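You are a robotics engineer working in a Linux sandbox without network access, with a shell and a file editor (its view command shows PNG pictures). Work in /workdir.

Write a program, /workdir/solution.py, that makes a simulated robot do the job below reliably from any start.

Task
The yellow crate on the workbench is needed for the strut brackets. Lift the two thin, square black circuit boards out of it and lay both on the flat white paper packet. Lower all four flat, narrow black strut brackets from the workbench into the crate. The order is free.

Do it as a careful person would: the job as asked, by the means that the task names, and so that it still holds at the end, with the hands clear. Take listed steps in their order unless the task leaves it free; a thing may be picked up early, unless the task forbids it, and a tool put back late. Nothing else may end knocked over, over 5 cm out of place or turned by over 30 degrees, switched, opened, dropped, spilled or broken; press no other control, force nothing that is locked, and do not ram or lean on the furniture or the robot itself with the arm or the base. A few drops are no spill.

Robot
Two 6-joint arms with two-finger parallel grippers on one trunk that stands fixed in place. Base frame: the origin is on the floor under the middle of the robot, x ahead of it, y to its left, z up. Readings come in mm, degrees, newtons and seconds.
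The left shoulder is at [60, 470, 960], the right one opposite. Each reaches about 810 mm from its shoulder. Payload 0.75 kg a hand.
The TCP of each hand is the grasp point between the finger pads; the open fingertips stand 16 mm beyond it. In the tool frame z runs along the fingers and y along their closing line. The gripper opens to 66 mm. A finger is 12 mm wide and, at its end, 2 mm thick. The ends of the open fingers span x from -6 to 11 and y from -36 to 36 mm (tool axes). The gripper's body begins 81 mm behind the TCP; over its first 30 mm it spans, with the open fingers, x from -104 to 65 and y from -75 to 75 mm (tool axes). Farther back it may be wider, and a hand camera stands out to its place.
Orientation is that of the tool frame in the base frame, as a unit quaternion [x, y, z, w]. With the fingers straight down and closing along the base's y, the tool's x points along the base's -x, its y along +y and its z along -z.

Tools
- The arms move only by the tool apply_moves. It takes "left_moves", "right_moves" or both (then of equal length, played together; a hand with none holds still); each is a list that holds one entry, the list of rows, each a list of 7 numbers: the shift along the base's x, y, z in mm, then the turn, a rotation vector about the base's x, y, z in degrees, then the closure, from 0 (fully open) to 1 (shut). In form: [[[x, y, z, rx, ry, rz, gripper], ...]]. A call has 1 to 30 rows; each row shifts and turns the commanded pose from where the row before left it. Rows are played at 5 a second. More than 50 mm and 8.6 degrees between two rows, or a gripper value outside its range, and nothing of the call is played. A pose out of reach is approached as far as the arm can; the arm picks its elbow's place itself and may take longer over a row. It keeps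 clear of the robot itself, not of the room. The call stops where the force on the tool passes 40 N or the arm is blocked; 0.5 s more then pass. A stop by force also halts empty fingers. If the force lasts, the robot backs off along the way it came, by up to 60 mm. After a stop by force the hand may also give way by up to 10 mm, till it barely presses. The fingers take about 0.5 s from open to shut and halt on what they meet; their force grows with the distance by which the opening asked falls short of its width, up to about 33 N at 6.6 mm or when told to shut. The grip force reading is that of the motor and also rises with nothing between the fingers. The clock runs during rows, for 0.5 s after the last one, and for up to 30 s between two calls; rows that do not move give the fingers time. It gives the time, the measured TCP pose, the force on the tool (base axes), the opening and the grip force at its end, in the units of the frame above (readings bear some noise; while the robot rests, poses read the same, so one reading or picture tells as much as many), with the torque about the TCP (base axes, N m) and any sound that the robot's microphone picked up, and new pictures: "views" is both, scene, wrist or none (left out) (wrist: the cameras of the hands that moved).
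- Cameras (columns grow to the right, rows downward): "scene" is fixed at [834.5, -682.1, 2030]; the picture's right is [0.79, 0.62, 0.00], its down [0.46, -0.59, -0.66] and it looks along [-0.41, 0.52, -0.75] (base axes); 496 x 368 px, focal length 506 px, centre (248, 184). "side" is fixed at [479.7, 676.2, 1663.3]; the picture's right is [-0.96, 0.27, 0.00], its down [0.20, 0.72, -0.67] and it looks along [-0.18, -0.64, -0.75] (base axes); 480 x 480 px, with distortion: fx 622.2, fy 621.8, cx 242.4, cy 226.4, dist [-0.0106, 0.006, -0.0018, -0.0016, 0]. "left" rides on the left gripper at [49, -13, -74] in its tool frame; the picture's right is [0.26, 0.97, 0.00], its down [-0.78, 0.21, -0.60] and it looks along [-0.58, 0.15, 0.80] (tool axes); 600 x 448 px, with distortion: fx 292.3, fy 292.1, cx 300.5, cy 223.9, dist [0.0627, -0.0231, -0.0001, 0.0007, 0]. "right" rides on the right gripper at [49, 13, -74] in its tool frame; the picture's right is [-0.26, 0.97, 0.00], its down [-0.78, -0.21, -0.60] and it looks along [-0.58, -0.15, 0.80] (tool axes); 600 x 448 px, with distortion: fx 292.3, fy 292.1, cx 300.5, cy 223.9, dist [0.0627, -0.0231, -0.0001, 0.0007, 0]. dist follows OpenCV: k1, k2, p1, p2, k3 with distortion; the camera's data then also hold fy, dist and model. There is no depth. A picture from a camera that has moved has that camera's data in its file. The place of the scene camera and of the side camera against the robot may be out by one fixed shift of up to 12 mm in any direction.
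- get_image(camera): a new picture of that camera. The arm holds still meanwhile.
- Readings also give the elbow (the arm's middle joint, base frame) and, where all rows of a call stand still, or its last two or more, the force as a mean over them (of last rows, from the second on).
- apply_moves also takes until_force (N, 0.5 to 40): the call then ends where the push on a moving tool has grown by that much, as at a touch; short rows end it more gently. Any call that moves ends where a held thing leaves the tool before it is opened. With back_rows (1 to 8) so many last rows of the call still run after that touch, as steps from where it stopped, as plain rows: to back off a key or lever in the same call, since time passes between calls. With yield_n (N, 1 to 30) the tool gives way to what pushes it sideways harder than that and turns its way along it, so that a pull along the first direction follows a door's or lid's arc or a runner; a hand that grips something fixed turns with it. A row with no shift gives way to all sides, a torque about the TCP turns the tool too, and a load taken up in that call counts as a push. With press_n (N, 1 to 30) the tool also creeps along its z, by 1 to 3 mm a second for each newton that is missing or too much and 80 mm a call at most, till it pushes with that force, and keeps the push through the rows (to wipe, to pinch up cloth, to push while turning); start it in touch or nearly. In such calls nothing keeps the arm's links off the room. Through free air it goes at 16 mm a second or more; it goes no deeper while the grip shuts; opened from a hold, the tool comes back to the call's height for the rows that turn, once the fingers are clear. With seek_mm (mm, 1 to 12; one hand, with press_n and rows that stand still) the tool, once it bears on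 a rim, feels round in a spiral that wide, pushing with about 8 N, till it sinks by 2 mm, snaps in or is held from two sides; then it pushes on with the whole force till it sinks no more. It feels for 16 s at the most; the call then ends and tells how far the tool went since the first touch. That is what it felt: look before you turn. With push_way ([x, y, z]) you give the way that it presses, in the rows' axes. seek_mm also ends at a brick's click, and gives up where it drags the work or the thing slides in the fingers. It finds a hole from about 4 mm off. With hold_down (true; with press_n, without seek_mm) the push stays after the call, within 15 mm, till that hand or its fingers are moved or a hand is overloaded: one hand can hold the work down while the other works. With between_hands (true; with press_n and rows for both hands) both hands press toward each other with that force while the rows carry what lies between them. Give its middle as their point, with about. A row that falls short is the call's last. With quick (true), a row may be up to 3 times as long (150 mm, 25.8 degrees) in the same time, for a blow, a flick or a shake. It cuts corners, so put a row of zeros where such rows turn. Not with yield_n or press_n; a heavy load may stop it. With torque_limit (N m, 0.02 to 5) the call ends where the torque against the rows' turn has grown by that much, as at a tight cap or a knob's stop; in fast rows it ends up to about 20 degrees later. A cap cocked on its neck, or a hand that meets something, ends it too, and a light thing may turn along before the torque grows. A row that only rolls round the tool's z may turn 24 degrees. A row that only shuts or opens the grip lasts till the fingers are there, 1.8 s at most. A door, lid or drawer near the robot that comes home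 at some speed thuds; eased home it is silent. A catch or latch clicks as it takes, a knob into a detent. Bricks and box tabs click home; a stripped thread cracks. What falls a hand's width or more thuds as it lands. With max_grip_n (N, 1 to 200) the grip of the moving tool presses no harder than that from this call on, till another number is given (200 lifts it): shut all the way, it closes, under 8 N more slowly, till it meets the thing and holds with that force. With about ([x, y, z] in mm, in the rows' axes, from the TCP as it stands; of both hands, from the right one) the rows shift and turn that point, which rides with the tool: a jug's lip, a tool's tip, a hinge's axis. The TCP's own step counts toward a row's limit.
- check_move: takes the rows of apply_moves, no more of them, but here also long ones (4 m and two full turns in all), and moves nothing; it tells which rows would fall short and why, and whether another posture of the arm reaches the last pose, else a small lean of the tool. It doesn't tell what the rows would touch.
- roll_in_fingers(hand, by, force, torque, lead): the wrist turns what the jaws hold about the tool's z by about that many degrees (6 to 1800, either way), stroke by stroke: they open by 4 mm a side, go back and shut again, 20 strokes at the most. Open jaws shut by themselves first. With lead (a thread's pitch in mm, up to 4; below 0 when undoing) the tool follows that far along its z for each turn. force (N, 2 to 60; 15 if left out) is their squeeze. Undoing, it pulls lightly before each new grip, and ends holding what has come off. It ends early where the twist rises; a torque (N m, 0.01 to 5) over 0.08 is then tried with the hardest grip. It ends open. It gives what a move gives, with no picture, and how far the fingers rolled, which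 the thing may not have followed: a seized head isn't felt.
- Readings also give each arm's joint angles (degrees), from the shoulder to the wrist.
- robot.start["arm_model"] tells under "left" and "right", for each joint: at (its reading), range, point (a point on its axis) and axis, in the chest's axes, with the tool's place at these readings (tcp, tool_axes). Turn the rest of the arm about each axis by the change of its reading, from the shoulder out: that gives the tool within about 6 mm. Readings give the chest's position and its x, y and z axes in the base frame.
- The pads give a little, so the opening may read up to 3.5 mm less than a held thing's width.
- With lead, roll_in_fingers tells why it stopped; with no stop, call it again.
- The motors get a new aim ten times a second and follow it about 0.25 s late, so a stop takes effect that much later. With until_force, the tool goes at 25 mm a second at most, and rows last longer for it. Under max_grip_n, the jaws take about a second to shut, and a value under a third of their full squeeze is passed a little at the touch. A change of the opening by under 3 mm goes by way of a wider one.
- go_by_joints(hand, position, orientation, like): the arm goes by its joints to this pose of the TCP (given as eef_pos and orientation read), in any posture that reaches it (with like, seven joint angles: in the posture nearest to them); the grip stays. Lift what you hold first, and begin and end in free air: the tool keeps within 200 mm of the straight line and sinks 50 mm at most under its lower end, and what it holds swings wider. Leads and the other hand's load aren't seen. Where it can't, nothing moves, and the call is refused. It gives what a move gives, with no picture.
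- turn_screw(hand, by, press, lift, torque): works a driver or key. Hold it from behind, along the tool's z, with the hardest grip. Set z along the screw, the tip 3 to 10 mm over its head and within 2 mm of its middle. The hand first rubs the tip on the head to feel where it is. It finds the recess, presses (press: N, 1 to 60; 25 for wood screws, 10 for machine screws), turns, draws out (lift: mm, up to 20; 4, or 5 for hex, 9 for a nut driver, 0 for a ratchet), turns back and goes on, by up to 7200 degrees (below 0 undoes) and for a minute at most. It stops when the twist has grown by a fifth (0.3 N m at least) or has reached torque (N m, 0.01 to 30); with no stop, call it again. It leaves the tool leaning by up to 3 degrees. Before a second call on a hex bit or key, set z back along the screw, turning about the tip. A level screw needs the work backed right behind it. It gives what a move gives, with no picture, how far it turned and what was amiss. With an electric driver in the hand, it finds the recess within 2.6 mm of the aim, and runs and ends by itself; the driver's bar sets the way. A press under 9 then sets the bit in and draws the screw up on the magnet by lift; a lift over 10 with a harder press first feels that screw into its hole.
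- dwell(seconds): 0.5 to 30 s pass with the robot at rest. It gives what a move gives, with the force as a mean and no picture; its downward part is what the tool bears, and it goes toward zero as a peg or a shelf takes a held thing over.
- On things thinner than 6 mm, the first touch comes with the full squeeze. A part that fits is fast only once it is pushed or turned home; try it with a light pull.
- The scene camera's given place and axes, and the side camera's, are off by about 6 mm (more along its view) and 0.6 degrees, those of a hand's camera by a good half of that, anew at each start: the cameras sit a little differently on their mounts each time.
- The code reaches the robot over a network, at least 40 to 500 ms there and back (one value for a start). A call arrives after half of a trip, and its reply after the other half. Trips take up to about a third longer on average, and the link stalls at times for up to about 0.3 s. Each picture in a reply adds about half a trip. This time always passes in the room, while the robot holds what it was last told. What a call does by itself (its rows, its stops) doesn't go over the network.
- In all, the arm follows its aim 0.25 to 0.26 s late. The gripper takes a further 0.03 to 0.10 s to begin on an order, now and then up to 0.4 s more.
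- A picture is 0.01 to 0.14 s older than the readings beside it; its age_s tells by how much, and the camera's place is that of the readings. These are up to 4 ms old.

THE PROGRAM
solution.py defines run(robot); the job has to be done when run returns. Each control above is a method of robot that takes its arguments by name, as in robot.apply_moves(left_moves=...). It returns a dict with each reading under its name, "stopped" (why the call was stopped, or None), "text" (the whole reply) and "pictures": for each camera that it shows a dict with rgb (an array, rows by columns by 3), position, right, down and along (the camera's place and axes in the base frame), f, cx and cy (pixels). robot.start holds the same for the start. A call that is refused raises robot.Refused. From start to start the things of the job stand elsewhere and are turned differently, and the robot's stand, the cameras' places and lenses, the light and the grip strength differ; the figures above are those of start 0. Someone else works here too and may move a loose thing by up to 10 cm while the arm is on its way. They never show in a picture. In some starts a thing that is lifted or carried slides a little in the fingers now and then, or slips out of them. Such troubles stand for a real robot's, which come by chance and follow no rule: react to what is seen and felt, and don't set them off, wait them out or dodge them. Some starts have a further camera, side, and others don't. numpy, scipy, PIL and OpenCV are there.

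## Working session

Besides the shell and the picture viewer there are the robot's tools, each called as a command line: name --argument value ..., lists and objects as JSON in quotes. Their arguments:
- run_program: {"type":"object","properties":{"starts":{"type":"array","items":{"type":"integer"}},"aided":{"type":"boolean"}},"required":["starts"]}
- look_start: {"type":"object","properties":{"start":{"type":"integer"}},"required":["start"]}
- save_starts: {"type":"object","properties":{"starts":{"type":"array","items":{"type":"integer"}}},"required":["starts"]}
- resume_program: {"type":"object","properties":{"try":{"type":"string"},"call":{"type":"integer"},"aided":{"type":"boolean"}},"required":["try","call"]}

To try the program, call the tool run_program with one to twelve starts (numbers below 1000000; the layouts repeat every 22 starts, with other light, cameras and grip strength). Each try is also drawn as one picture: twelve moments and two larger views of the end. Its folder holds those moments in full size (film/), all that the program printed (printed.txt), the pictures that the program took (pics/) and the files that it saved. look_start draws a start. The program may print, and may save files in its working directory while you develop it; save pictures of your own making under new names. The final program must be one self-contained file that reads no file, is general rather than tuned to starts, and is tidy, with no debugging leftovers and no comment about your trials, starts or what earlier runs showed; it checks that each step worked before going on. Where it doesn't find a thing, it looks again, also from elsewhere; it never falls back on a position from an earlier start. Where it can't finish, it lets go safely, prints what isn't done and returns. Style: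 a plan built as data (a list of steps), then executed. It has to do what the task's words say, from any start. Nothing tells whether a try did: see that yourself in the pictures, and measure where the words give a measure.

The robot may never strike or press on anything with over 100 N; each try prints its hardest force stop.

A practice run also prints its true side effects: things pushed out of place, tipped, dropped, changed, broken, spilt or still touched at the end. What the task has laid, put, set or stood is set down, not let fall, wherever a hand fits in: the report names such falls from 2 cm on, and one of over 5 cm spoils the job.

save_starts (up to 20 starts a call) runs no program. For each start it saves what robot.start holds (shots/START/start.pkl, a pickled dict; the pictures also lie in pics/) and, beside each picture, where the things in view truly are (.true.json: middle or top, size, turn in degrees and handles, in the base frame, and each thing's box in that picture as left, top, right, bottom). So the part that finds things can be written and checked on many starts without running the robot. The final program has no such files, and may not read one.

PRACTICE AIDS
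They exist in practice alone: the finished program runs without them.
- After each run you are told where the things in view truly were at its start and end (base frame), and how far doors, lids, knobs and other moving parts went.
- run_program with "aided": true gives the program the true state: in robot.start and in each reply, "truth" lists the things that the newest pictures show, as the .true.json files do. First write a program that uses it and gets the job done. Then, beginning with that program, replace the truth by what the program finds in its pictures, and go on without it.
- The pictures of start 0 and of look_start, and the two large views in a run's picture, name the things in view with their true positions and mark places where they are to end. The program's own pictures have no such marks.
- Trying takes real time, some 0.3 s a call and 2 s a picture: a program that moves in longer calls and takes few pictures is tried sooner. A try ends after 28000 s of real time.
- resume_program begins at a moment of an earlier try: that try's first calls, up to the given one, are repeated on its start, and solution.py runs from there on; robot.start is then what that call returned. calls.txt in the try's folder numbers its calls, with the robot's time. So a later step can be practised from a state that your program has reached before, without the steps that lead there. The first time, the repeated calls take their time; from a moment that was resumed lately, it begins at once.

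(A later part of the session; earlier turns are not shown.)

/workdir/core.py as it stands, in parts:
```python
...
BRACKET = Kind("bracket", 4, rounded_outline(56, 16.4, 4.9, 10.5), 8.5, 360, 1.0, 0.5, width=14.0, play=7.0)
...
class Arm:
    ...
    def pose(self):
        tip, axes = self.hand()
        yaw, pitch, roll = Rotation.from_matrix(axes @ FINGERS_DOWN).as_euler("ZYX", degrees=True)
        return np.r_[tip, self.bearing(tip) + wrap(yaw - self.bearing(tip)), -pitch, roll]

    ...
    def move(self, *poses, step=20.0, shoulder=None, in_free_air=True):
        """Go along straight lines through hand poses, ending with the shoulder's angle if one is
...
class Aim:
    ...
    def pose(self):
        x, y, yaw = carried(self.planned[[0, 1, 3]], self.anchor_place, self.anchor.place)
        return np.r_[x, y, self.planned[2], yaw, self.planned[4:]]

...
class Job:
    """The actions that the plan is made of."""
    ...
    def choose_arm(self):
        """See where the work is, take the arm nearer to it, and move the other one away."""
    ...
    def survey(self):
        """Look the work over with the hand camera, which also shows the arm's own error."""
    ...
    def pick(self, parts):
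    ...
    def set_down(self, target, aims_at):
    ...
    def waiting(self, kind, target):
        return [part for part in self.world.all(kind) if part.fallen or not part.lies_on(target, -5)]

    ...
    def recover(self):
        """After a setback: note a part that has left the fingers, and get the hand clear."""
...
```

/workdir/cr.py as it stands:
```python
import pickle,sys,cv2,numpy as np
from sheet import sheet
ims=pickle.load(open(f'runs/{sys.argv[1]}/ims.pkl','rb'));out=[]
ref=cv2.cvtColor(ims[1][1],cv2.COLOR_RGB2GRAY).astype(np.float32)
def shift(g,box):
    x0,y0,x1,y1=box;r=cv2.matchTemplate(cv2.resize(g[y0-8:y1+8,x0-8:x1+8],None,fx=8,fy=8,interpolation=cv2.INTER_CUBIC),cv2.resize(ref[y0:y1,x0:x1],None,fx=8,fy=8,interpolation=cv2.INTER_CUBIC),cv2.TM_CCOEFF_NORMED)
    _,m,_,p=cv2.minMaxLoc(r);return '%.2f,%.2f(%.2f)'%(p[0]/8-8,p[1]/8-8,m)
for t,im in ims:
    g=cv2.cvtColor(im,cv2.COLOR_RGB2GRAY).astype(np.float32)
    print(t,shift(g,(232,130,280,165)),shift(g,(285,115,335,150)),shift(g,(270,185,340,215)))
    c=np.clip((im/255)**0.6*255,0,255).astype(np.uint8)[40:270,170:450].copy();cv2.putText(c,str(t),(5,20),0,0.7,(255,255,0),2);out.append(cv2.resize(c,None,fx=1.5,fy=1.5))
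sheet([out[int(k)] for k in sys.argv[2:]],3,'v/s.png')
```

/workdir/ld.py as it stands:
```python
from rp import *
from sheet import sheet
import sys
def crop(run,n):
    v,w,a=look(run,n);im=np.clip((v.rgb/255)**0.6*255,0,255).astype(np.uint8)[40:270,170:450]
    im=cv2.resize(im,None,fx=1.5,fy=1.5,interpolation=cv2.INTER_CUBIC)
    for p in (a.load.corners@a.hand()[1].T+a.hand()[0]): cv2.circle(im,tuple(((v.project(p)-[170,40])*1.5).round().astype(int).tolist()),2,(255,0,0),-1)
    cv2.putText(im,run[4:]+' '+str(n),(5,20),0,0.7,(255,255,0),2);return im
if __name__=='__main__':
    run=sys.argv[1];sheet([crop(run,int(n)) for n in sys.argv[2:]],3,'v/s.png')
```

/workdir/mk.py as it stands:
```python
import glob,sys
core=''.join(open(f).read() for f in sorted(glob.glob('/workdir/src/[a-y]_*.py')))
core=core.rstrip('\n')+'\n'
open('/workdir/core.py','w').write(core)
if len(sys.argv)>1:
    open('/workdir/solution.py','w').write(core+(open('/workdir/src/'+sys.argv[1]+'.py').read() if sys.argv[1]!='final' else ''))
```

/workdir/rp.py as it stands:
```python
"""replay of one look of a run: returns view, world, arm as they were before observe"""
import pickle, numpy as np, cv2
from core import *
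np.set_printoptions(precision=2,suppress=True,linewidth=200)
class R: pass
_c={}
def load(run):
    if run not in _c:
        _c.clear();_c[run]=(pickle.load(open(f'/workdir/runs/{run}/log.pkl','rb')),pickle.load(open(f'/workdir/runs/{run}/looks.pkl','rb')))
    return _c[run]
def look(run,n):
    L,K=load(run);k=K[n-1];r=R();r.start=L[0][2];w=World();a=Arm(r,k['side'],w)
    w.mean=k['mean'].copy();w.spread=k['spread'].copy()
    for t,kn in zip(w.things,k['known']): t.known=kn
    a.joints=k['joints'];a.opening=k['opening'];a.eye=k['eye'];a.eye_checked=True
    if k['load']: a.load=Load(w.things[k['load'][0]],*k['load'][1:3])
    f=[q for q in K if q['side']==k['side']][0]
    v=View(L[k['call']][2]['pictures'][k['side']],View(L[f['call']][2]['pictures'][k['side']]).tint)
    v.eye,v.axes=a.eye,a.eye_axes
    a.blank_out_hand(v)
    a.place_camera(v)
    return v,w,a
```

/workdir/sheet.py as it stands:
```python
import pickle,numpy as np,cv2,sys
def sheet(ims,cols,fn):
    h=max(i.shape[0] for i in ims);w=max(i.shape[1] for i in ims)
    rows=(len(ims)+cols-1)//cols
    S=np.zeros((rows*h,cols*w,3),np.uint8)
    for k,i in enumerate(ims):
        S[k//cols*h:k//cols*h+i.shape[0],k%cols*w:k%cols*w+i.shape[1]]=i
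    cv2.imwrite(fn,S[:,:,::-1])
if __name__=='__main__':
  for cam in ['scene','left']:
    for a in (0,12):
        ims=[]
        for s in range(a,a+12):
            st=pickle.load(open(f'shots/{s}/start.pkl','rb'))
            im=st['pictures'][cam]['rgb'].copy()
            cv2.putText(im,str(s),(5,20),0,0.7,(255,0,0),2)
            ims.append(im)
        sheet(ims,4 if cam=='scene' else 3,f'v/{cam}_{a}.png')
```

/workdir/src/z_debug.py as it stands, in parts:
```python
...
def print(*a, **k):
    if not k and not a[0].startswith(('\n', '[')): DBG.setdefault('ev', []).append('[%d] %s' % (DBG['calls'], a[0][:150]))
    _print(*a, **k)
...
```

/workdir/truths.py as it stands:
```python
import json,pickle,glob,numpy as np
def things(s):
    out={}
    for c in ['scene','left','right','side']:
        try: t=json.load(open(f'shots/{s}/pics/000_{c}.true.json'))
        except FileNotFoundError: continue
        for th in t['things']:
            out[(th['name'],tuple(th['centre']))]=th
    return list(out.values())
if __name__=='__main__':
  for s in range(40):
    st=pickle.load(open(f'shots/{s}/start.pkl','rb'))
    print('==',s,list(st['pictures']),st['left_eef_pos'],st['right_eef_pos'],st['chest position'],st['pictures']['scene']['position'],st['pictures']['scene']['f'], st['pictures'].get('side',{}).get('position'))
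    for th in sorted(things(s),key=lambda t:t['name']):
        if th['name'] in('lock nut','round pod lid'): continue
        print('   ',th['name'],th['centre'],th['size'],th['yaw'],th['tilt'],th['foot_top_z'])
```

```bash
cd /workdir && python3 - <<'E'
from rp import *
from ld import crop
from sheet import sheet
from truths import things
print([(t['name'],t.get('size'),t['centre']) for t in things(21) if 'board' in t['name']])
L,K=load('010_start21')
ns=[n for n in range(1,len(K)+1) if K[n-1]['load']][7:];print(ns)
ims=[crop('010_start21',n)[:,60:330] for n in ns]
sheet(ims,6,'v/s.png')
E
```

```text
[('square sensor board', [40.0, 40.0, 4.0], [414.0, -70.0, 907.0]), ('square sensor board', [40.0, 40.0, 4.0], [465.0, -70.0, 908.0])]
[29, 30, 31, 36, 37, 38, 43, 44, 45, 50, 51, 52]
```

View /workdir/v/s.png

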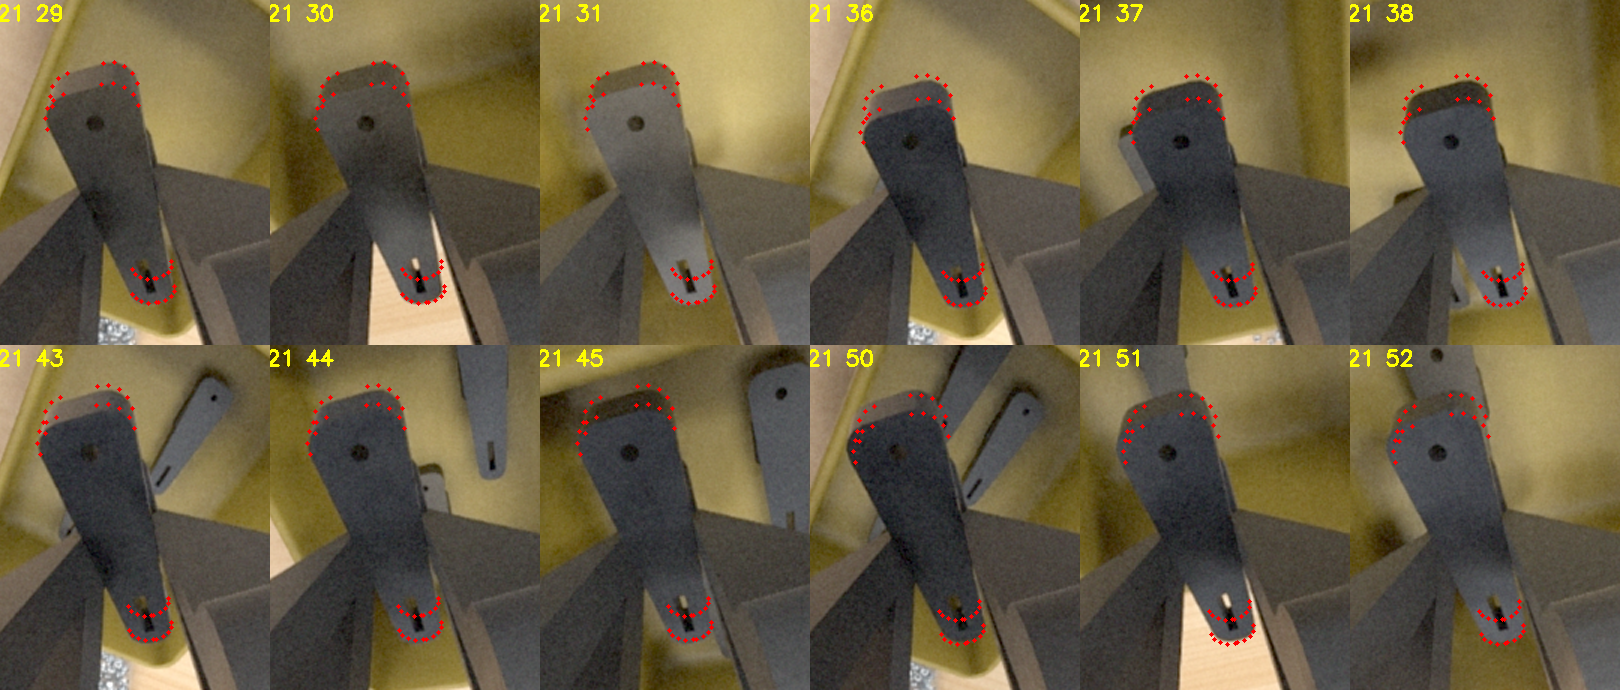

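```bash
cd /workdir && cat > exp.py <<'E'
import pickle, numpy as np, cv2
L=pickle.load(open('/workdir/runs/010_start21/log.pkl','rb'))
def run(robot):
    ims=[]
    def show(tag,r):
        print(tag,r['time_s'],r['right_opening'],r['right_grasp_force'],r['stopped'])
        ims.append((r['time_s'],r['pictures']['right']['rgb']))
    def play(i,back=False):
        rows=L[i][1]['right_moves'][0]
        if back: rows=[[-x for x in r[:6]]+[1.0] for r in rows[::-1]]
        show(i,robot.apply_moves(right_moves=[rows],views='wrist'))
    show('close',robot.apply_moves(right_moves=[[[0,0,0,0,0,0,1.0]]*8],views='wrist',max_grip_n=GRIP))
    for i in (56,57,59): play(i)
    for j in range(3): play(59,True);play(59)
    pickle.dump(ims,open('ims.pkl','wb'))
E
(echo "GRIP=10"; cat exp.py) > solution.py
```

```text
(no output)
```

resume_program --try "010_start21" --call 54

```text
start 21: the program ran to its end; ended at 117 s after 10 calls; force stops 0; side effects: table part was dropped, not set down; square sensor board was let fall 11 cm into its place; picture: runs/012_start21/film.png
truly, at the start (base frame, mm): square sensor board middle [414.0, -70.0, 907.0], turned -90.0 degrees; white packet middle [639.0, -284.0, 902.0], turned 76.0 degrees; square sensor board middle [465.0, -70.0, 908.0], turned -90.0 degrees; strut bracket middle [477.0, -203.0, 904.0], turned 141.0 degrees; yellow crate middle [439.0, -70.0, 936.0], turned -90.0 degrees; strut bracket middle [522.0, -190.0, 904.0], turned -126.0 degrees; strut bracket middle [520.0, -234.0, 904.0], turned -127.0 degrees; strut bracket middle [469.0, -257.0, 904.0], turned -124.0 degrees
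truly, at the end (base frame, mm): square sensor board middle [637.0, -319.0, 907.0], turned -81.0 degrees; white packet middle [639.0, -284.0, 902.0], turned 76.0 degrees; square sensor board middle [610.0, -277.0, 907.0], turned -96.0 degrees; strut bracket middle [477.0, -203.0, 904.0], turned 141.0 degrees; yellow crate middle [439.0, -66.0, 935.0], turned -89.0 degrees; strut bracket middle [522.0, -190.0, 904.0], turned -126.0 degrees; strut bracket middle [520.0, -234.0, 904.0], turned -127.0 degrees; strut bracket middle [469.0, -257.0, 904.0], turned -124.0 degrees; round pod lid middle [853.0, -118.0, 1014.0], turned -62.0 degrees; parachute pod middle [853.0, -118.0, 955.0], turned -62.0 degrees; nut bag middle [599.0, -16.0, 909.0], turned -63.0 degrees
close 97.4 39.6 8.8 None
56 100.0 39.4 8.5 None
57 103.1 39.4 8.9 None
59 105.1 28.4 0.0 stopped in row 5 (right hand): the held thing left the tool; the commanded pose is now the measured one
59 107.0 0.0 15.2 None
59 109.1 0.0 15.2 None
59 111.1 0.0 15.2 None
59 113.1 0.0 15.4 None
59 115.0 0.0 14.6 None
59 117.1 0.0 15.5 None
```

```bash
cd /workdir && python3 cr.py $(ls runs | tail -1) 0 1 2 3 5 9
```

```text
97.4 0.00,0.12(0.58) 0.12,1.12(0.82) 0.00,0.00(0.99)
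100.0 0.00,0.00(1.00) 0.00,0.00(1.00) 0.00,0.00(1.00)
103.1 0.00,-0.12(0.81) 0.00,-0.25(0.97) -0.12,-0.62(0.91)
105.1 -8.00,-8.00(0.24) 8.00,8.00(0.11) -4.50,3.50(0.25)
107.0 8.00,-1.88(0.36) -8.00,-2.00(0.03) -1.00,-3.12(0.32)
109.1 -8.00,1.12(0.17) -1.62,2.75(0.55) -1.00,-2.88(0.33)
111.1 8.00,-2.75(0.34) -8.00,-3.00(0.04) -0.88,-3.12(0.32)
113.1 -8.00,1.50(0.19) 4.00,2.88(0.50) -0.88,-2.38(0.32)
115.0 8.00,-1.12(0.33) -8.00,-1.75(0.04) -1.00,-2.38(0.32)
117.1 -7.62,1.62(0.19) -8.00,3.88(0.49) -0.75,-3.00(0.33)
```

```bash
cd /workdir && grep "opening 0.0" runs/010_start21/printed.txt | head -5; cat > solution.py <<'E'
import pickle, numpy as np, cv2
def run(robot):
    ims=[]
    def go(rows,views):
        r=robot.apply_moves(right_moves=[[list(x)+[0,0,0,1.0] for x in rows]+[[0]*6+[1.0]]],views=views)
        if r['stopped']: print(r['time_s'],r['stopped'])
        if views!='none': ims.append((r['time_s'],r['pictures']['right']['rgb']))
        return r
    go([(0,0,0)],'wrist')
    go([(0,0,12)]*4,'wrist')
    for j in range(24):
        r=go([(0,-25,0)]*5+[(0,25,0)]*5,'wrist')
        if r['right_opening']<3: break
    pickle.dump(ims,open('ims.pkl','wb'))
E
```

```text
[23 44s]   opening 0.0 38.7 32.9
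[55 96s]   opening 0.0 38.7 33.6
[81 136s]   opening 0.0 38.7 32.5
[107 179s]   opening 0.0 13.2 33.2
[136 227s]   opening 0.0 13.4 32.5
```

resume_program --try "010_start21" --call 107

```text
start 21: the program ran to its end; ended at 186 s after 3 calls; force stops 1, the hardest at 40 N; side effects: table part was dropped, not set down; square sensor board was let fall 11 cm into its place; picture: runs/013_start21/film.png
truly, at the start (base frame, mm): square sensor board middle [414.0, -70.0, 907.0], turned -90.0 degrees; white packet middle [639.0, -284.0, 902.0], turned 76.0 degrees; square sensor board middle [465.0, -70.0, 908.0], turned -90.0 degrees; strut bracket middle [477.0, -203.0, 904.0], turned 141.0 degrees; yellow crate middle [439.0, -70.0, 936.0], turned -90.0 degrees; strut bracket middle [522.0, -190.0, 904.0], turned -126.0 degrees; strut bracket middle [520.0, -234.0, 904.0], turned -127.0 degrees; strut bracket middle [469.0, -257.0, 904.0], turned -124.0 degrees
truly, at the end (base frame, mm): square sensor board middle [387.0, -281.0, 902.0], turned 96.0 degrees; white packet middle [656.0, -286.0, 902.0], turned 76.0 degrees; square sensor board middle [628.0, -276.0, 907.0], turned -96.0 degrees; strut bracket middle [477.0, -203.0, 904.0], turned 141.0 degrees; yellow crate middle [439.0, -69.0, 935.0], turned -89.0 degrees; strut bracket middle [522.0, -190.0, 904.0], turned -126.0 degrees; strut bracket middle [522.0, -234.0, 904.0], turned -123.0 degrees; strut bracket middle [486.0, -259.0, 904.0], turned -126.0 degrees; nut bag middle [599.0, -16.0, 909.0], turned -63.0 degrees; parachute pod middle [853.0, -118.0, 955.0], turned -62.0 degrees; round pod lid middle [853.0, -118.0, 1014.0], turned -62.0 degrees
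```

```bash
cd /workdir && cat > cb.py <<'E'
import pickle,sys,cv2,numpy as np
from sheet import sheet
ims=pickle.load(open(f'runs/{sys.argv[1]}/ims.pkl','rb'));out=[]
for t,im in ims:
    m=(cv2.GaussianBlur(im,(0,0),0.7)[...,0]<110)
    top=[np.argmax(m[20:200,c])+20 for c in (270,280,290)]
    print(t,top,end=' | ')
    c=np.clip((im/255)**0.6*255,0,255).astype(np.uint8)[40:270,220:380].copy();cv2.putText(c,str(t),(5,20),0,0.6,(255,255,0),2);out.append(c)
sheet(out,9,'v/s.png')
E
python3 cb.py $(ls runs | tail -1) | sed 's/np.int64//g'
```

```text
180.9 [(33), (39), (67)] | 182.9 [(20), (20), (42)] | 186.1 [(20), (20), (20)] | 
```

View /workdir/v/s.png

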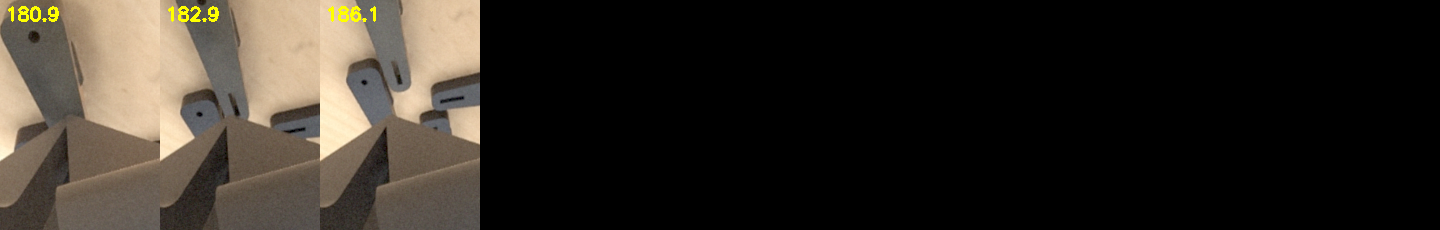

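```bash
cd /workdir && cat > src/z_shuttle.py <<'E'

import pickle
def run(robot):
    job = Job(robot); job.choose_arm(); job.survey(); arm = job.arm; ims = []; w = job.world
    for n in range(3):
        try:
            job.pick(job.waiting(BRACKET, w.crate))
            def snap(tag): ims.append((tag, arm.opening, robot.get_image(camera=arm.side)['pictures'][arm.side]['rgb']))
            home = np.r_[arm.shoulder[0] + 420, arm.shoulder[1] * 0.72, 975, arm.pose[3], 8, 0]
            snap('%d up' % n); arm.move(home, step=30); snap('%d home' % n)
            for j in range(5):
                arm.move(home + [0, np.sign(home[1]) * 140, 0, 0, 0, 0], home, step=30); snap('%d.%d' % (n, j))
            job.set_down(w.crate, job.planner.set_downs)
        except Setback as e:
            print(n, len(ims), e); job.recover()
    pickle.dump(ims, open('ims.pkl', 'wb'))
E
python3 mk.py z_shuttle
```

```text
(no output)
```

run_program --starts '[21,23,24,25,26,27,28,29]'

```text
start 21: the program ran to its end; ended at 233 s after 139 calls; force stops 0; side effects: none; picture: runs/014_start21/film.png
truly, at the start (base frame, mm): square sensor board middle [414.0, -70.0, 907.0], turned -90.0 degrees; white packet middle [639.0, -284.0, 902.0], turned 76.0 degrees; square sensor board middle [465.0, -70.0, 908.0], turned -90.0 degrees; strut bracket middle [477.0, -203.0, 904.0], turned 141.0 degrees; yellow crate middle [439.0, -70.0, 936.0], turned -90.0 degrees; strut bracket middle [522.0, -190.0, 904.0], turned -126.0 degrees; strut bracket middle [520.0, -234.0, 904.0], turned -127.0 degrees; strut bracket middle [469.0, -257.0, 904.0], turned -124.0 degrees
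truly, at the end (base frame, mm): square sensor board middle [408.0, -70.0, 906.0], turned -90.0 degrees; white packet middle [639.0, -284.0, 902.0], turned 76.0 degrees; square sensor board middle [454.0, -68.0, 906.0], turned -89.0 degrees; strut bracket middle [477.0, -203.0, 904.0], turned 141.0 degrees; yellow crate middle [432.0, -70.0, 935.0], turned -90.0 degrees; strut bracket middle [395.0, -82.0, 913.0], turned -179.0 degrees; strut bracket middle [465.0, -92.0, 912.0], turned -90.0 degrees; strut bracket middle [395.0, -46.0, 911.0], turned -180.0 degrees; nut bag middle [598.0, -16.0, 909.0], turned -63.0 degrees; lock nut middle [607.0, -59.0, 902.0], turned -90.0 degrees; lock nut middle [615.0, -50.0, 902.0], turned -70.0 degrees

start 23: the program ran to its end; ended at 258 s after 136 calls; force stops 0; side effects: none; picture: runs/014_start23/film.png
truly, at the start (base frame, mm): square sensor board middle [414.0, -70.0, 907.0], turned -90.0 degrees; white packet middle [627.0, -196.0, 902.0], turned -108.0 degrees; square sensor board middle [465.0, -70.0, 908.0], turned -90.0 degrees; strut bracket middle [477.0, -203.0, 904.0], turned 141.0 degrees; yellow crate middle [439.0, -70.0, 936.0], turned -90.0 degrees; strut bracket middle [522.0, -190.0, 904.0], turned -126.0 degrees; strut bracket middle [520.0, -234.0, 904.0], turned -127.0 degrees; strut bracket middle [469.0, -257.0, 904.0], turned -124.0 degrees
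truly, at the end (base frame, mm): square sensor board middle [413.0, -71.0, 906.0], turned -91.0 degrees; white packet middle [627.0, -196.0, 902.0], turned -108.0 degrees; square sensor board middle [456.0, -69.0, 906.0], turned -92.0 degrees; strut bracket middle [477.0, -203.0, 904.0], turned 141.0 degrees; yellow crate middle [434.0, -70.0, 935.0], turned -90.0 degrees; strut bracket middle [462.0, -61.0, 913.0], turned -94.0 degrees; strut bracket middle [400.0, -46.0, 912.0], turned 177.0 degrees; strut bracket middle [400.0, -61.0, 913.0], turned 180.0 degrees; nut bag middle [598.0, -16.0, 909.0], turned -63.0 degrees; lock nut middle [607.0, -59.0, 902.0], turned -90.0 degrees; lock nut middle [615.0, -50.0, 902.0], turned -70.0 degrees

start 24: the program ran to its end; ended at 210 s after 135 calls; force stops 0; side effects: none; picture: runs/014_start24/film.png
truly, at the start (base frame, mm): square sensor board middle [364.0, -20.0, 907.0], turned -90.0 degrees; white packet middle [566.0, -156.0, 902.0], turned -179.0 degrees; square sensor board middle [415.0, -20.0, 908.0], turned -90.0 degrees; strut bracket middle [427.0, -153.0, 904.0], turned 141.0 degrees; yellow crate middle [389.0, -20.0, 936.0], turned -90.0 degrees; strut bracket middle [472.0, -140.0, 904.0], turned -126.0 degrees; strut bracket middle [470.0, -183.0, 904.0], turned -127.0 degrees; strut bracket middle [419.0, -206.0, 904.0], turned -124.0 degrees; nut bag middle [548.0, 34.0, 909.0], turned -63.0 degrees
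truly, at the end (base frame, mm): square sensor board middle [364.0, -22.0, 906.0], turned -89.0 degrees; white packet middle [566.0, -156.0, 902.0], turned -179.0 degrees; square sensor board middle [413.0, -19.0, 906.0], turned -89.0 degrees; strut bracket middle [427.0, -153.0, 904.0], turned 141.0 degrees; yellow crate middle [389.0, -19.0, 935.0], turned -89.0 degrees; strut bracket middle [352.0, -27.0, 922.0], turned -176.0 degrees; strut bracket middle [408.0, -7.0, 913.0], turned -46.0 degrees; strut bracket middle [359.0, -27.0, 913.0], turned -173.0 degrees; nut bag middle [549.0, 35.0, 909.0], turned -63.0 degrees; lock nut middle [565.0, 0.0, 902.0], turned -70.0 degrees

start 25: the program ran to its end; ended at 209 s after 134 calls; force stops 0; side effects: none; picture: runs/014_start25/film.png
truly, at the start (base frame, mm): square sensor board middle [364.0, -20.0, 907.0], turned -90.0 degrees; white packet middle [588.0, -145.0, 902.0], turned 19.0 degrees; square sensor board middle [415.0, -20.0, 908.0], turned -90.0 degrees; strut bracket middle [427.0, -153.0, 904.0], turned 141.0 degrees; yellow crate middle [389.0, -20.0, 936.0], turned -90.0 degrees; strut bracket middle [472.0, -140.0, 904.0], turned -126.0 degrees; strut bracket middle [470.0, -183.0, 904.0], turned -127.0 degrees; strut bracket middle [419.0, -206.0, 904.0], turned -124.0 degrees
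truly, at the end (base frame, mm): square sensor board middle [365.0, -15.0, 907.0], turned -88.0 degrees; white packet middle [588.0, -145.0, 902.0], turned 19.0 degrees; square sensor board middle [415.0, -15.0, 907.0], turned -89.0 degrees; strut bracket middle [427.0, -153.0, 904.0], turned 141.0 degrees; yellow crate middle [388.0, -19.0, 936.0], turned -89.0 degrees; strut bracket middle [427.0, -25.0, 914.0], turned 173.0 degrees; strut bracket middle [360.0, -37.0, 911.0], turned 179.0 degrees; strut bracket middle [363.0, -5.0, 913.0], turned 179.0 degrees; nut bag middle [549.0, 35.0, 909.0], turned -63.0 degrees; lock nut middle [565.0, 0.0, 902.0], turned -70.0 degrees; round pod lid middle [803.0, -68.0, 1014.0], turned -62.0 degrees; parachute pod middle [803.0, -68.0, 955.0], turned -62.0 degrees

start 26: the program ran to its end; ended at 251 s after 137 calls; force stops 0; side effects: none; picture: runs/014_start26/film.png
truly, at the start (base frame, mm): square sensor board middle [364.0, -70.0, 907.0], turned -90.0 degrees; white packet middle [565.0, -202.0, 902.0], turned -173.0 degrees; square sensor board middle [415.0, -70.0, 908.0], turned -90.0 degrees; strut bracket middle [427.0, -203.0, 904.0], turned 141.0 degrees; yellow crate middle [389.0, -70.0, 936.0], turned -90.0 degrees; strut bracket middle [472.0, -190.0, 904.0], turned -126.0 degrees; strut bracket middle [470.0, -233.0, 904.0], turned -127.0 degrees; strut bracket middle [419.0, -256.0, 904.0], turned -124.0 degrees
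truly, at the end (base frame, mm): square sensor board middle [365.0, -68.0, 906.0], turned -89.0 degrees; white packet middle [565.0, -202.0, 902.0], turned -173.0 degrees; square sensor board middle [416.0, -63.0, 906.0], turned -88.0 degrees; strut bracket middle [427.0, -203.0, 904.0], turned 141.0 degrees; yellow crate middle [389.0, -69.0, 935.0], turned -89.0 degrees; strut bracket middle [406.0, -80.0, 913.0], turned -165.0 degrees; strut bracket middle [365.0, -80.0, 913.0], turned -90.0 degrees; strut bracket middle [411.0, -56.0, 913.0], turned -178.0 degrees; lock nut middle [557.0, -58.0, 902.0], turned -90.0 degrees; nut bag middle [549.0, -15.0, 909.0], turned -63.0 degrees; lock nut middle [565.0, -50.0, 902.0], turned -70.0 degrees; round pod lid middle [803.0, -118.0, 1014.0], turned -62.0 degrees; parachute pod middle [803.0, -118.0, 955.0], turned -62.0 degrees

start 27: the program ran to its end; ended at 232 s after 136 calls; force stops 0; side effects: none; picture: runs/014_start27/film.png
truly, at the start (base frame, mm): square sensor board middle [364.0, -20.0, 907.0], turned -90.0 degrees; white packet middle [563.0, -225.0, 902.0], turned 9.0 degrees; square sensor board middle [415.0, -20.0, 908.0], turned -90.0 degrees; strut bracket middle [427.0, -153.0, 904.0], turned 141.0 degrees; yellow crate middle [389.0, -20.0, 936.0], turned -90.0 degrees; strut bracket middle [472.0, -140.0, 904.0], turned -126.0 degrees; strut bracket middle [470.0, -184.0, 904.0], turned -127.0 degrees; strut bracket middle [419.0, -207.0, 904.0], turned -124.0 degrees
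truly, at the end (base frame, mm): square sensor board middle [365.0, -19.0, 906.0], turned -90.0 degrees; white packet middle [563.0, -225.0, 902.0], turned 9.0 degrees; square sensor board middle [414.0, -18.0, 906.0], turned -88.0 degrees; strut bracket middle [427.0, -153.0, 904.0], turned 141.0 degrees; yellow crate middle [389.0, -19.0, 935.0], turned -89.0 degrees; strut bracket middle [352.0, -31.0, 913.0], turned -162.0 degrees; strut bracket middle [425.0, -41.0, 912.0], turned -89.0 degrees; strut bracket middle [353.0, -3.0, 913.0], turned 173.0 degrees; nut bag middle [549.0, 34.0, 909.0], turned -63.0 degrees; lock nut middle [557.0, -8.0, 902.0], turned -90.0 degrees; lock nut middle [565.0, 0.0, 902.0], turned -70.0 degrees

start 28: the program ran to its end; ended at 258 s after 140 calls; force stops 0; side effects: none; picture: runs/014_start28/film.png
truly, at the start (base frame, mm): square sensor board middle [364.0, -20.0, 907.0], turned -90.0 degrees; white packet middle [587.0, -134.0, 902.0], turned -73.0 degrees; square sensor board middle [415.0, -20.0, 908.0], turned -90.0 degrees; strut bracket middle [427.0, -153.0, 904.0], turned 141.0 degrees; yellow crate middle [389.0, -20.0, 936.0], turned -90.0 degrees; strut bracket middle [472.0, -140.0, 904.0], turned -126.0 degrees; strut bracket middle [470.0, -184.0, 904.0], turned -127.0 degrees; strut bracket middle [419.0, -207.0, 904.0], turned -124.0 degrees; nut bag middle [548.0, 34.0, 909.0], turned -63.0 degrees
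truly, at the end (base frame, mm): square sensor board middle [366.0, -14.0, 906.0], turned -90.0 degrees; white packet middle [587.0, -134.0, 902.0], turned -73.0 degrees; square sensor board middle [414.0, -16.0, 906.0], turned -90.0 degrees; strut bracket middle [427.0, -153.0, 904.0], turned 141.0 degrees; yellow crate middle [389.0, -19.0, 935.0], turned -89.0 degrees; strut bracket middle [354.0, -28.0, 913.0], turned -173.0 degrees; strut bracket middle [426.0, -26.0, 913.0], turned -179.0 degrees; strut bracket middle [353.0, -1.0, 913.0], turned 179.0 degrees; nut bag middle [549.0, 34.0, 909.0], turned -63.0 degrees; lock nut middle [557.0, -8.0, 902.0], turned -90.0 degrees; lock nut middle [565.0, 0.0, 902.0], turned -70.0 degrees; round pod lid middle [803.0, -68.0, 1014.0], turned -62.0 degrees; parachute pod middle [803.0, -68.0, 955.0], turned -62.0 degrees

start 29: the program ran to its end; ended at 239 s after 136 calls; force stops 0; side effects: none; picture: runs/014_start29/film.png
truly, at the start (base frame, mm): square sensor board middle [364.0, -20.0, 907.0], turned -90.0 degrees; white packet middle [580.0, -156.0, 902.0], turned 108.0 degrees; square sensor board middle [415.0, -20.0, 908.0], turned -90.0 degrees; strut bracket middle [427.0, -153.0, 904.0], turned 141.0 degrees; yellow crate middle [389.0, -20.0, 936.0], turned -90.0 degrees; strut bracket middle [472.0, -140.0, 904.0], turned -126.0 degrees; strut bracket middle [470.0, -183.0, 904.0], turned -127.0 degrees; strut bracket middle [419.0, -206.0, 904.0], turned -124.0 degrees; nut bag middle [548.0, 34.0, 909.0], turned -63.0 degrees
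truly, at the end (base frame, mm): square sensor board middle [367.0, -16.0, 906.0], turned -86.0 degrees; white packet middle [580.0, -156.0, 902.0], turned 108.0 degrees; square sensor board middle [413.0, -18.0, 906.0], turned -84.0 degrees; strut bracket middle [427.0, -153.0, 904.0], turned 141.0 degrees; yellow crate middle [389.0, -19.0, 935.0], turned -89.0 degrees; strut bracket middle [354.0, -30.0, 913.0], turned -169.0 degrees; strut bracket middle [416.0, -32.0, 913.0], turned -84.0 degrees; strut bracket middle [353.0, -5.0, 913.0], turned 173.0 degrees; nut bag middle [549.0, 34.0, 909.0], turned -63.0 degrees; lock nut middle [557.0, -8.0, 902.0], turned -90.0 degrees; lock nut middle [565.0, 0.0, 902.0], turned -70.0 degrees; round pod lid middle [803.0, -68.0, 1014.0], turned -62.0 degrees; parachute pod middle [803.0, -68.0, 955.0], turned -62.0 degrees
```

```bash
cd /workdir && ls && wc -l src/*.py && cat mk.py && cat ed.py
```

```text
__pycache__
an1.py
an2.py
an3.py
an4.py
an4b.py
an5.py
an6.py
cb.py
core.py
cr.py
dev.py
draw.py
ed.py
exp.py
fitdev.py
jl.py
kin.py
ld.py
mk.py
pics
rp.py
runs
sh.py
sheet.py
shots
sl.py
solution.py
src
start0
t1.py
t2.py
t3.py
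t4.py
t5.py
t6.py
t7.py
t8.py
t9.py
tr.py
truths.py
v
  217 src/a_geometry.py
  377 src/b_vision.py
  293 src/c_arm.py
  182 src/d_plan.py
  308 src/e_job.py
   72 src/z_debug.py
   16 src/z_shuttle.py
 1465 total
import glob,sys
core=''.join(open(f).read() for f in sorted(glob.glob('/workdir/src/[a-y]_*.py')))
core=core.rstrip('\n')+'\n'
open('/workdir/core.py','w').write(core)
if len(sys.argv)>1:
    open('/workdir/solution.py','w').write(core+(open('/workdir/src/'+sys.argv[1]+'.py').read() if sys.argv[1]!='final' else ''))
def sub(p,*pairs):
    p='/workdir/src/'+p
    s=open(p).read()
    for a,b in pairs:
        assert a in s,(p,a)
        s=s.replace(a,b)
    open(p,'w').write(s)
```

```bash
cd /workdir && cat src/a_geometry.py
```

```text
"""Lay the crate's two circuit boards on the paper packet, then lower the four brackets into it.

The fixed cameras tell roughly where things are. The hand camera then fits the known outlines of
the things, which gives their places against the fingers and also the arm's own pose error.
Lengths are in mm, angles in degrees. A hand pose is (x, y, z, yaw, lean, roll) of the middle of
the fingertips; lean turns about the closing line, so that both tips stay at one height.
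"""
from dataclasses import dataclass
from typing import Callable, NamedTuple

import cv2
import numpy as np
from scipy.ndimage import map_coordinates
from scipy.spatial.transform import Rotation

# ---------------------------------------------------------------------------------- geometry

BENCH_Z = 900.0
UP = np.array([0.0, 0.0, 1.0])
FINGERS_DOWN = np.diag([-1.0, 1.0, -1.0])


class Setback(Exception):
    """A step did not work this time; it may be tried again."""


def turn(rotation_vector):
    return Rotation.from_rotvec(rotation_vector, degrees=True).as_matrix()


def turn_of(matrix):
    return Rotation.from_matrix(matrix).as_rotvec(degrees=True)


def wrap(angle, period=360.0):
    return (angle + period / 2) % period - period / 2


def heading(yaw):
    return np.stack([np.cos(np.radians(yaw)), np.sin(np.radians(yaw))], axis=-1)


def ramp(value, zero, one):
    return np.clip((value - zero) / (one - zero), 0.0, 1.0)


def axes_of(pose):
    """The tool's axes (as columns) for one hand pose or many."""
    angles = np.asarray(pose)[..., 3:] * [1, -1, 1]
    return Rotation.from_euler("ZYX", angles, degrees=True).as_matrix() @ FINGERS_DOWN


def raised(pose, height):
    return pose + [0, 0, height, 0, 0, 0]


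def carried(place, old, new):
    """Where a place (x, y, yaw) gets to when what it rides on goes from one place to another."""
    change = new[2] - old[2]
    return np.r_[new[:2] + turn(UP * change)[:2, :2] @ (place[:2] - old[:2]), place[2] + change]


def rounded_outline(length, width, radius, narrow_width=None):
    """Corner points of a rounded rectangle; its end at -x may be narrower."""
    corners = []
    for quarter, (sx, sy) in enumerate([(1, 1), (-1, 1), (-1, -1), (1, -1)]):
        across = narrow_width if narrow_width and sx < 0 else width
        arc = radius * heading(90 * quarter + np.linspace(0, 90, 5 if radius else 1))
        corners.append(arc + [sx * (length / 2 - radius), sy * (across / 2 - radius)])
    return np.concatenate(corners)


def along_outline(outline, spacing):
    """Evenly spaced points on a closed outline."""
    closed = np.vstack([outline, outline[:1]])
    run = np.r_[0, np.cumsum(np.linalg.norm(np.diff(closed, axis=0), axis=1))]
    at = np.arange(0, run[-1], spacing)
    return np.stack([np.interp(at, run, column) for column in closed.T], axis=1)


def at_heights(outline, *heights):
    return np.concatenate([np.c_[outline, np.full(len(outline), z)] for z in heights])


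def grid(xs, ys):
    return np.stack(np.meshgrid(xs, ys), axis=-1)


# ------------------------------------------------------------------------------------ things

@dataclass(eq=False)
class Kind:
    name: str
    count: int
    outline: np.ndarray
    height: float
    symmetry: float          # the smallest turn that maps the outline onto itself
    cell: float              # size of a cell of the top view in which it is searched
    convincing: float        # the quality that a match needs to count as a new find
    width: float = 0.0       # what the fingers close on
    play: float = 0.0        # the room that the fingers leave on each side as they come down

    @property
    def half(self):
        return self.outline.max(axis=0)

    @property
    def corners(self):
        return at_heights(self.outline, 0.0, self.height)


CRATE = Kind("crate", 1, rounded_outline(139.8, 109.6, 11), 70.0, 180, 2.0, 0.4)
PACKET = Kind("packet", 1, rounded_outline(129.6, 99.7, 0), 4.7, 180, 2.0, 0.7)
BOARD = Kind("board", 2, rounded_outline(40, 40, 0), 1.5, 90, 1.0, 0.5, width=40.0, play=4.5)
BRACKET = Kind("bracket", 4, rounded_outline(56, 16.4, 4.9, 10.5), 8.5, 360, 1.0, 0.5, width=14.0, play=7.0)
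KINDS = (CRATE, PACKET, BOARD, BRACKET)
CRATE_INSIDE = CRATE.half - 3.0
CRATE_OPENING = CRATE.outline * CRATE_INSIDE / CRATE.half
CRATE_FLOOR = 4.7
RIM_Z = BENCH_Z + CRATE.height


class Thing:
    """One thing of the job. Its place (x, y, yaw) is a part of the world's estimate."""

    def __init__(self, world, kind, slot):
        self.world, self.kind, self.slot = world, kind, slot
        self.known = False       # its place is known
        self.in_sight = False    # the newest hand picture showed it
        self.fallen = False      # it slipped out of the fingers and has not been set down since

    @property
    def place(self):
        return self.world.mean[self.slot]

    @property
    def xy(self):
        return self.place[:2].copy()

    @property
    def base(self):
        return BENCH_Z if self.kind in (CRATE, PACKET) else self.world.ground(self.xy)

    @property
    def heaped(self):
        """Brackets put in the crate may lie on one another, so that their outlines tell little."""
        return self.kind is BRACKET and not self.fallen and self.lies_on(self.world.crate, -5)

    def to_world(self, points):
        return points @ turn(UP * self.place[2]).T + [*self.xy, self.base]

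    def to_local(self, points):
        return (points - [*self.xy, self.base]) @ turn(UP * self.place[2])

    def margin(self, xy):
        """How far points lie inside its outline; below zero outside."""
        local = (np.asarray(xy)[..., :2] - self.xy) @ turn(UP * self.place[2])[:2, :2]
        return (self.kind.half - np.abs(local)).min(axis=-1)

    def lies_on(self, other, margin=0.0):
        corners = self.to_world(self.kind.corners)
        return self.known and other.known and other.margin(corners).min() > margin


# -------------------------------------------------------------------------------------- hand

TIP = np.array([2.8, 0.0, 16.0])     # middle of the fingertips in the tool frame
FULL_OPENING = 66.0
FINGER_LENGTH = 97.0
# A finger's section at distances from its tip: its two sides, and its back beyond the opening.
FINGER_DEPTHS = (0.0, 48.0, 60.0, 72.0, FINGER_LENGTH)
FINGER_LOW_X = (-4.8, -22.6, -27.0, -31.5, -31.5)
FINGER_HIGH_X = (4.8, 21.0, 25.0, 25.0, 25.0)
FINGER_BACK = (2.5, 24.0, 24.0, 24.0, 24.0)
HAND_BOXES = (((-32, -75, -200), (28, 75, -FINGER_LENGTH)),      # slide rail
              ((25, -28, -112), (67, 28, -84)),                  # camera
              ((-120, -30, -170), (-30, 30, -116)))              # mount opposite the camera


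def finger_hull(side, opening, margin, length=FINGER_LENGTH):
    """Corner points of one finger in the hand's frame, grown by a margin."""
    points = []
    for depth in (-margin, *[d for d in FINGER_DEPTHS[1:] if d < length], length):
        low, high, back = (np.interp(depth, FINGER_DEPTHS, profile)
                           for profile in (FINGER_LOW_X, FINGER_HIGH_X, FINGER_BACK))
        points += [(x, side * (opening / 2 + y), -depth)
                   for x in (low - margin, high + margin) for y in (-margin, back + margin)]
    return np.array(points)


def fingertip_edges(opening):
    """Points on the outline of both fingertips as the hand camera sees them, each with the
    direction of its edge and a direction into the finger."""
    points, directions, inward = [], [], []
    for side in (-1, 1):
        mirror = np.array([1, side, 1])
        for start, direction, steps in (((4.8, 0, 0), (-1, 0, 0), np.linspace(1.5, 8, 10)),
                                        ((4.8, 3.3, 0), (0.2, 0.45, -1), np.linspace(2, 22, 10)),
                                        ((-4.7, 0, 0), (-0.37, 0.1, -1), np.linspace(2, 22, 10))):
            line = np.array(start) + steps[:, None] * direction
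            points.append((line + [0, opening / 2, 0]) * mirror)
            directions.append(np.tile(direction * mirror, (len(steps), 1)))
            inward.append((np.array([0, 3, -14]) - line) * mirror)
    return tuple(np.concatenate(part).astype(float) for part in (points, directions, inward))


def hand_distance(points, opening):
    """Distance of points, given in the hand's frame, from the hand and the gap of its jaws."""
    x, across, depth = points[..., 0], np.abs(points[..., 1]), -points[..., 2]
    distance = np.maximum.reduce([np.interp(depth, FINGER_DEPTHS, FINGER_LOW_X) - x,
                                  x - np.interp(depth, FINGER_DEPTHS, FINGER_HIGH_X),
                                  across - opening / 2 - np.interp(depth, FINGER_DEPTHS, FINGER_BACK),
                                  -depth])
    for low, high in HAND_BOXES:
        distance = np.minimum(distance, np.maximum(low - points, points - high).max(axis=-1))
    return distance
```

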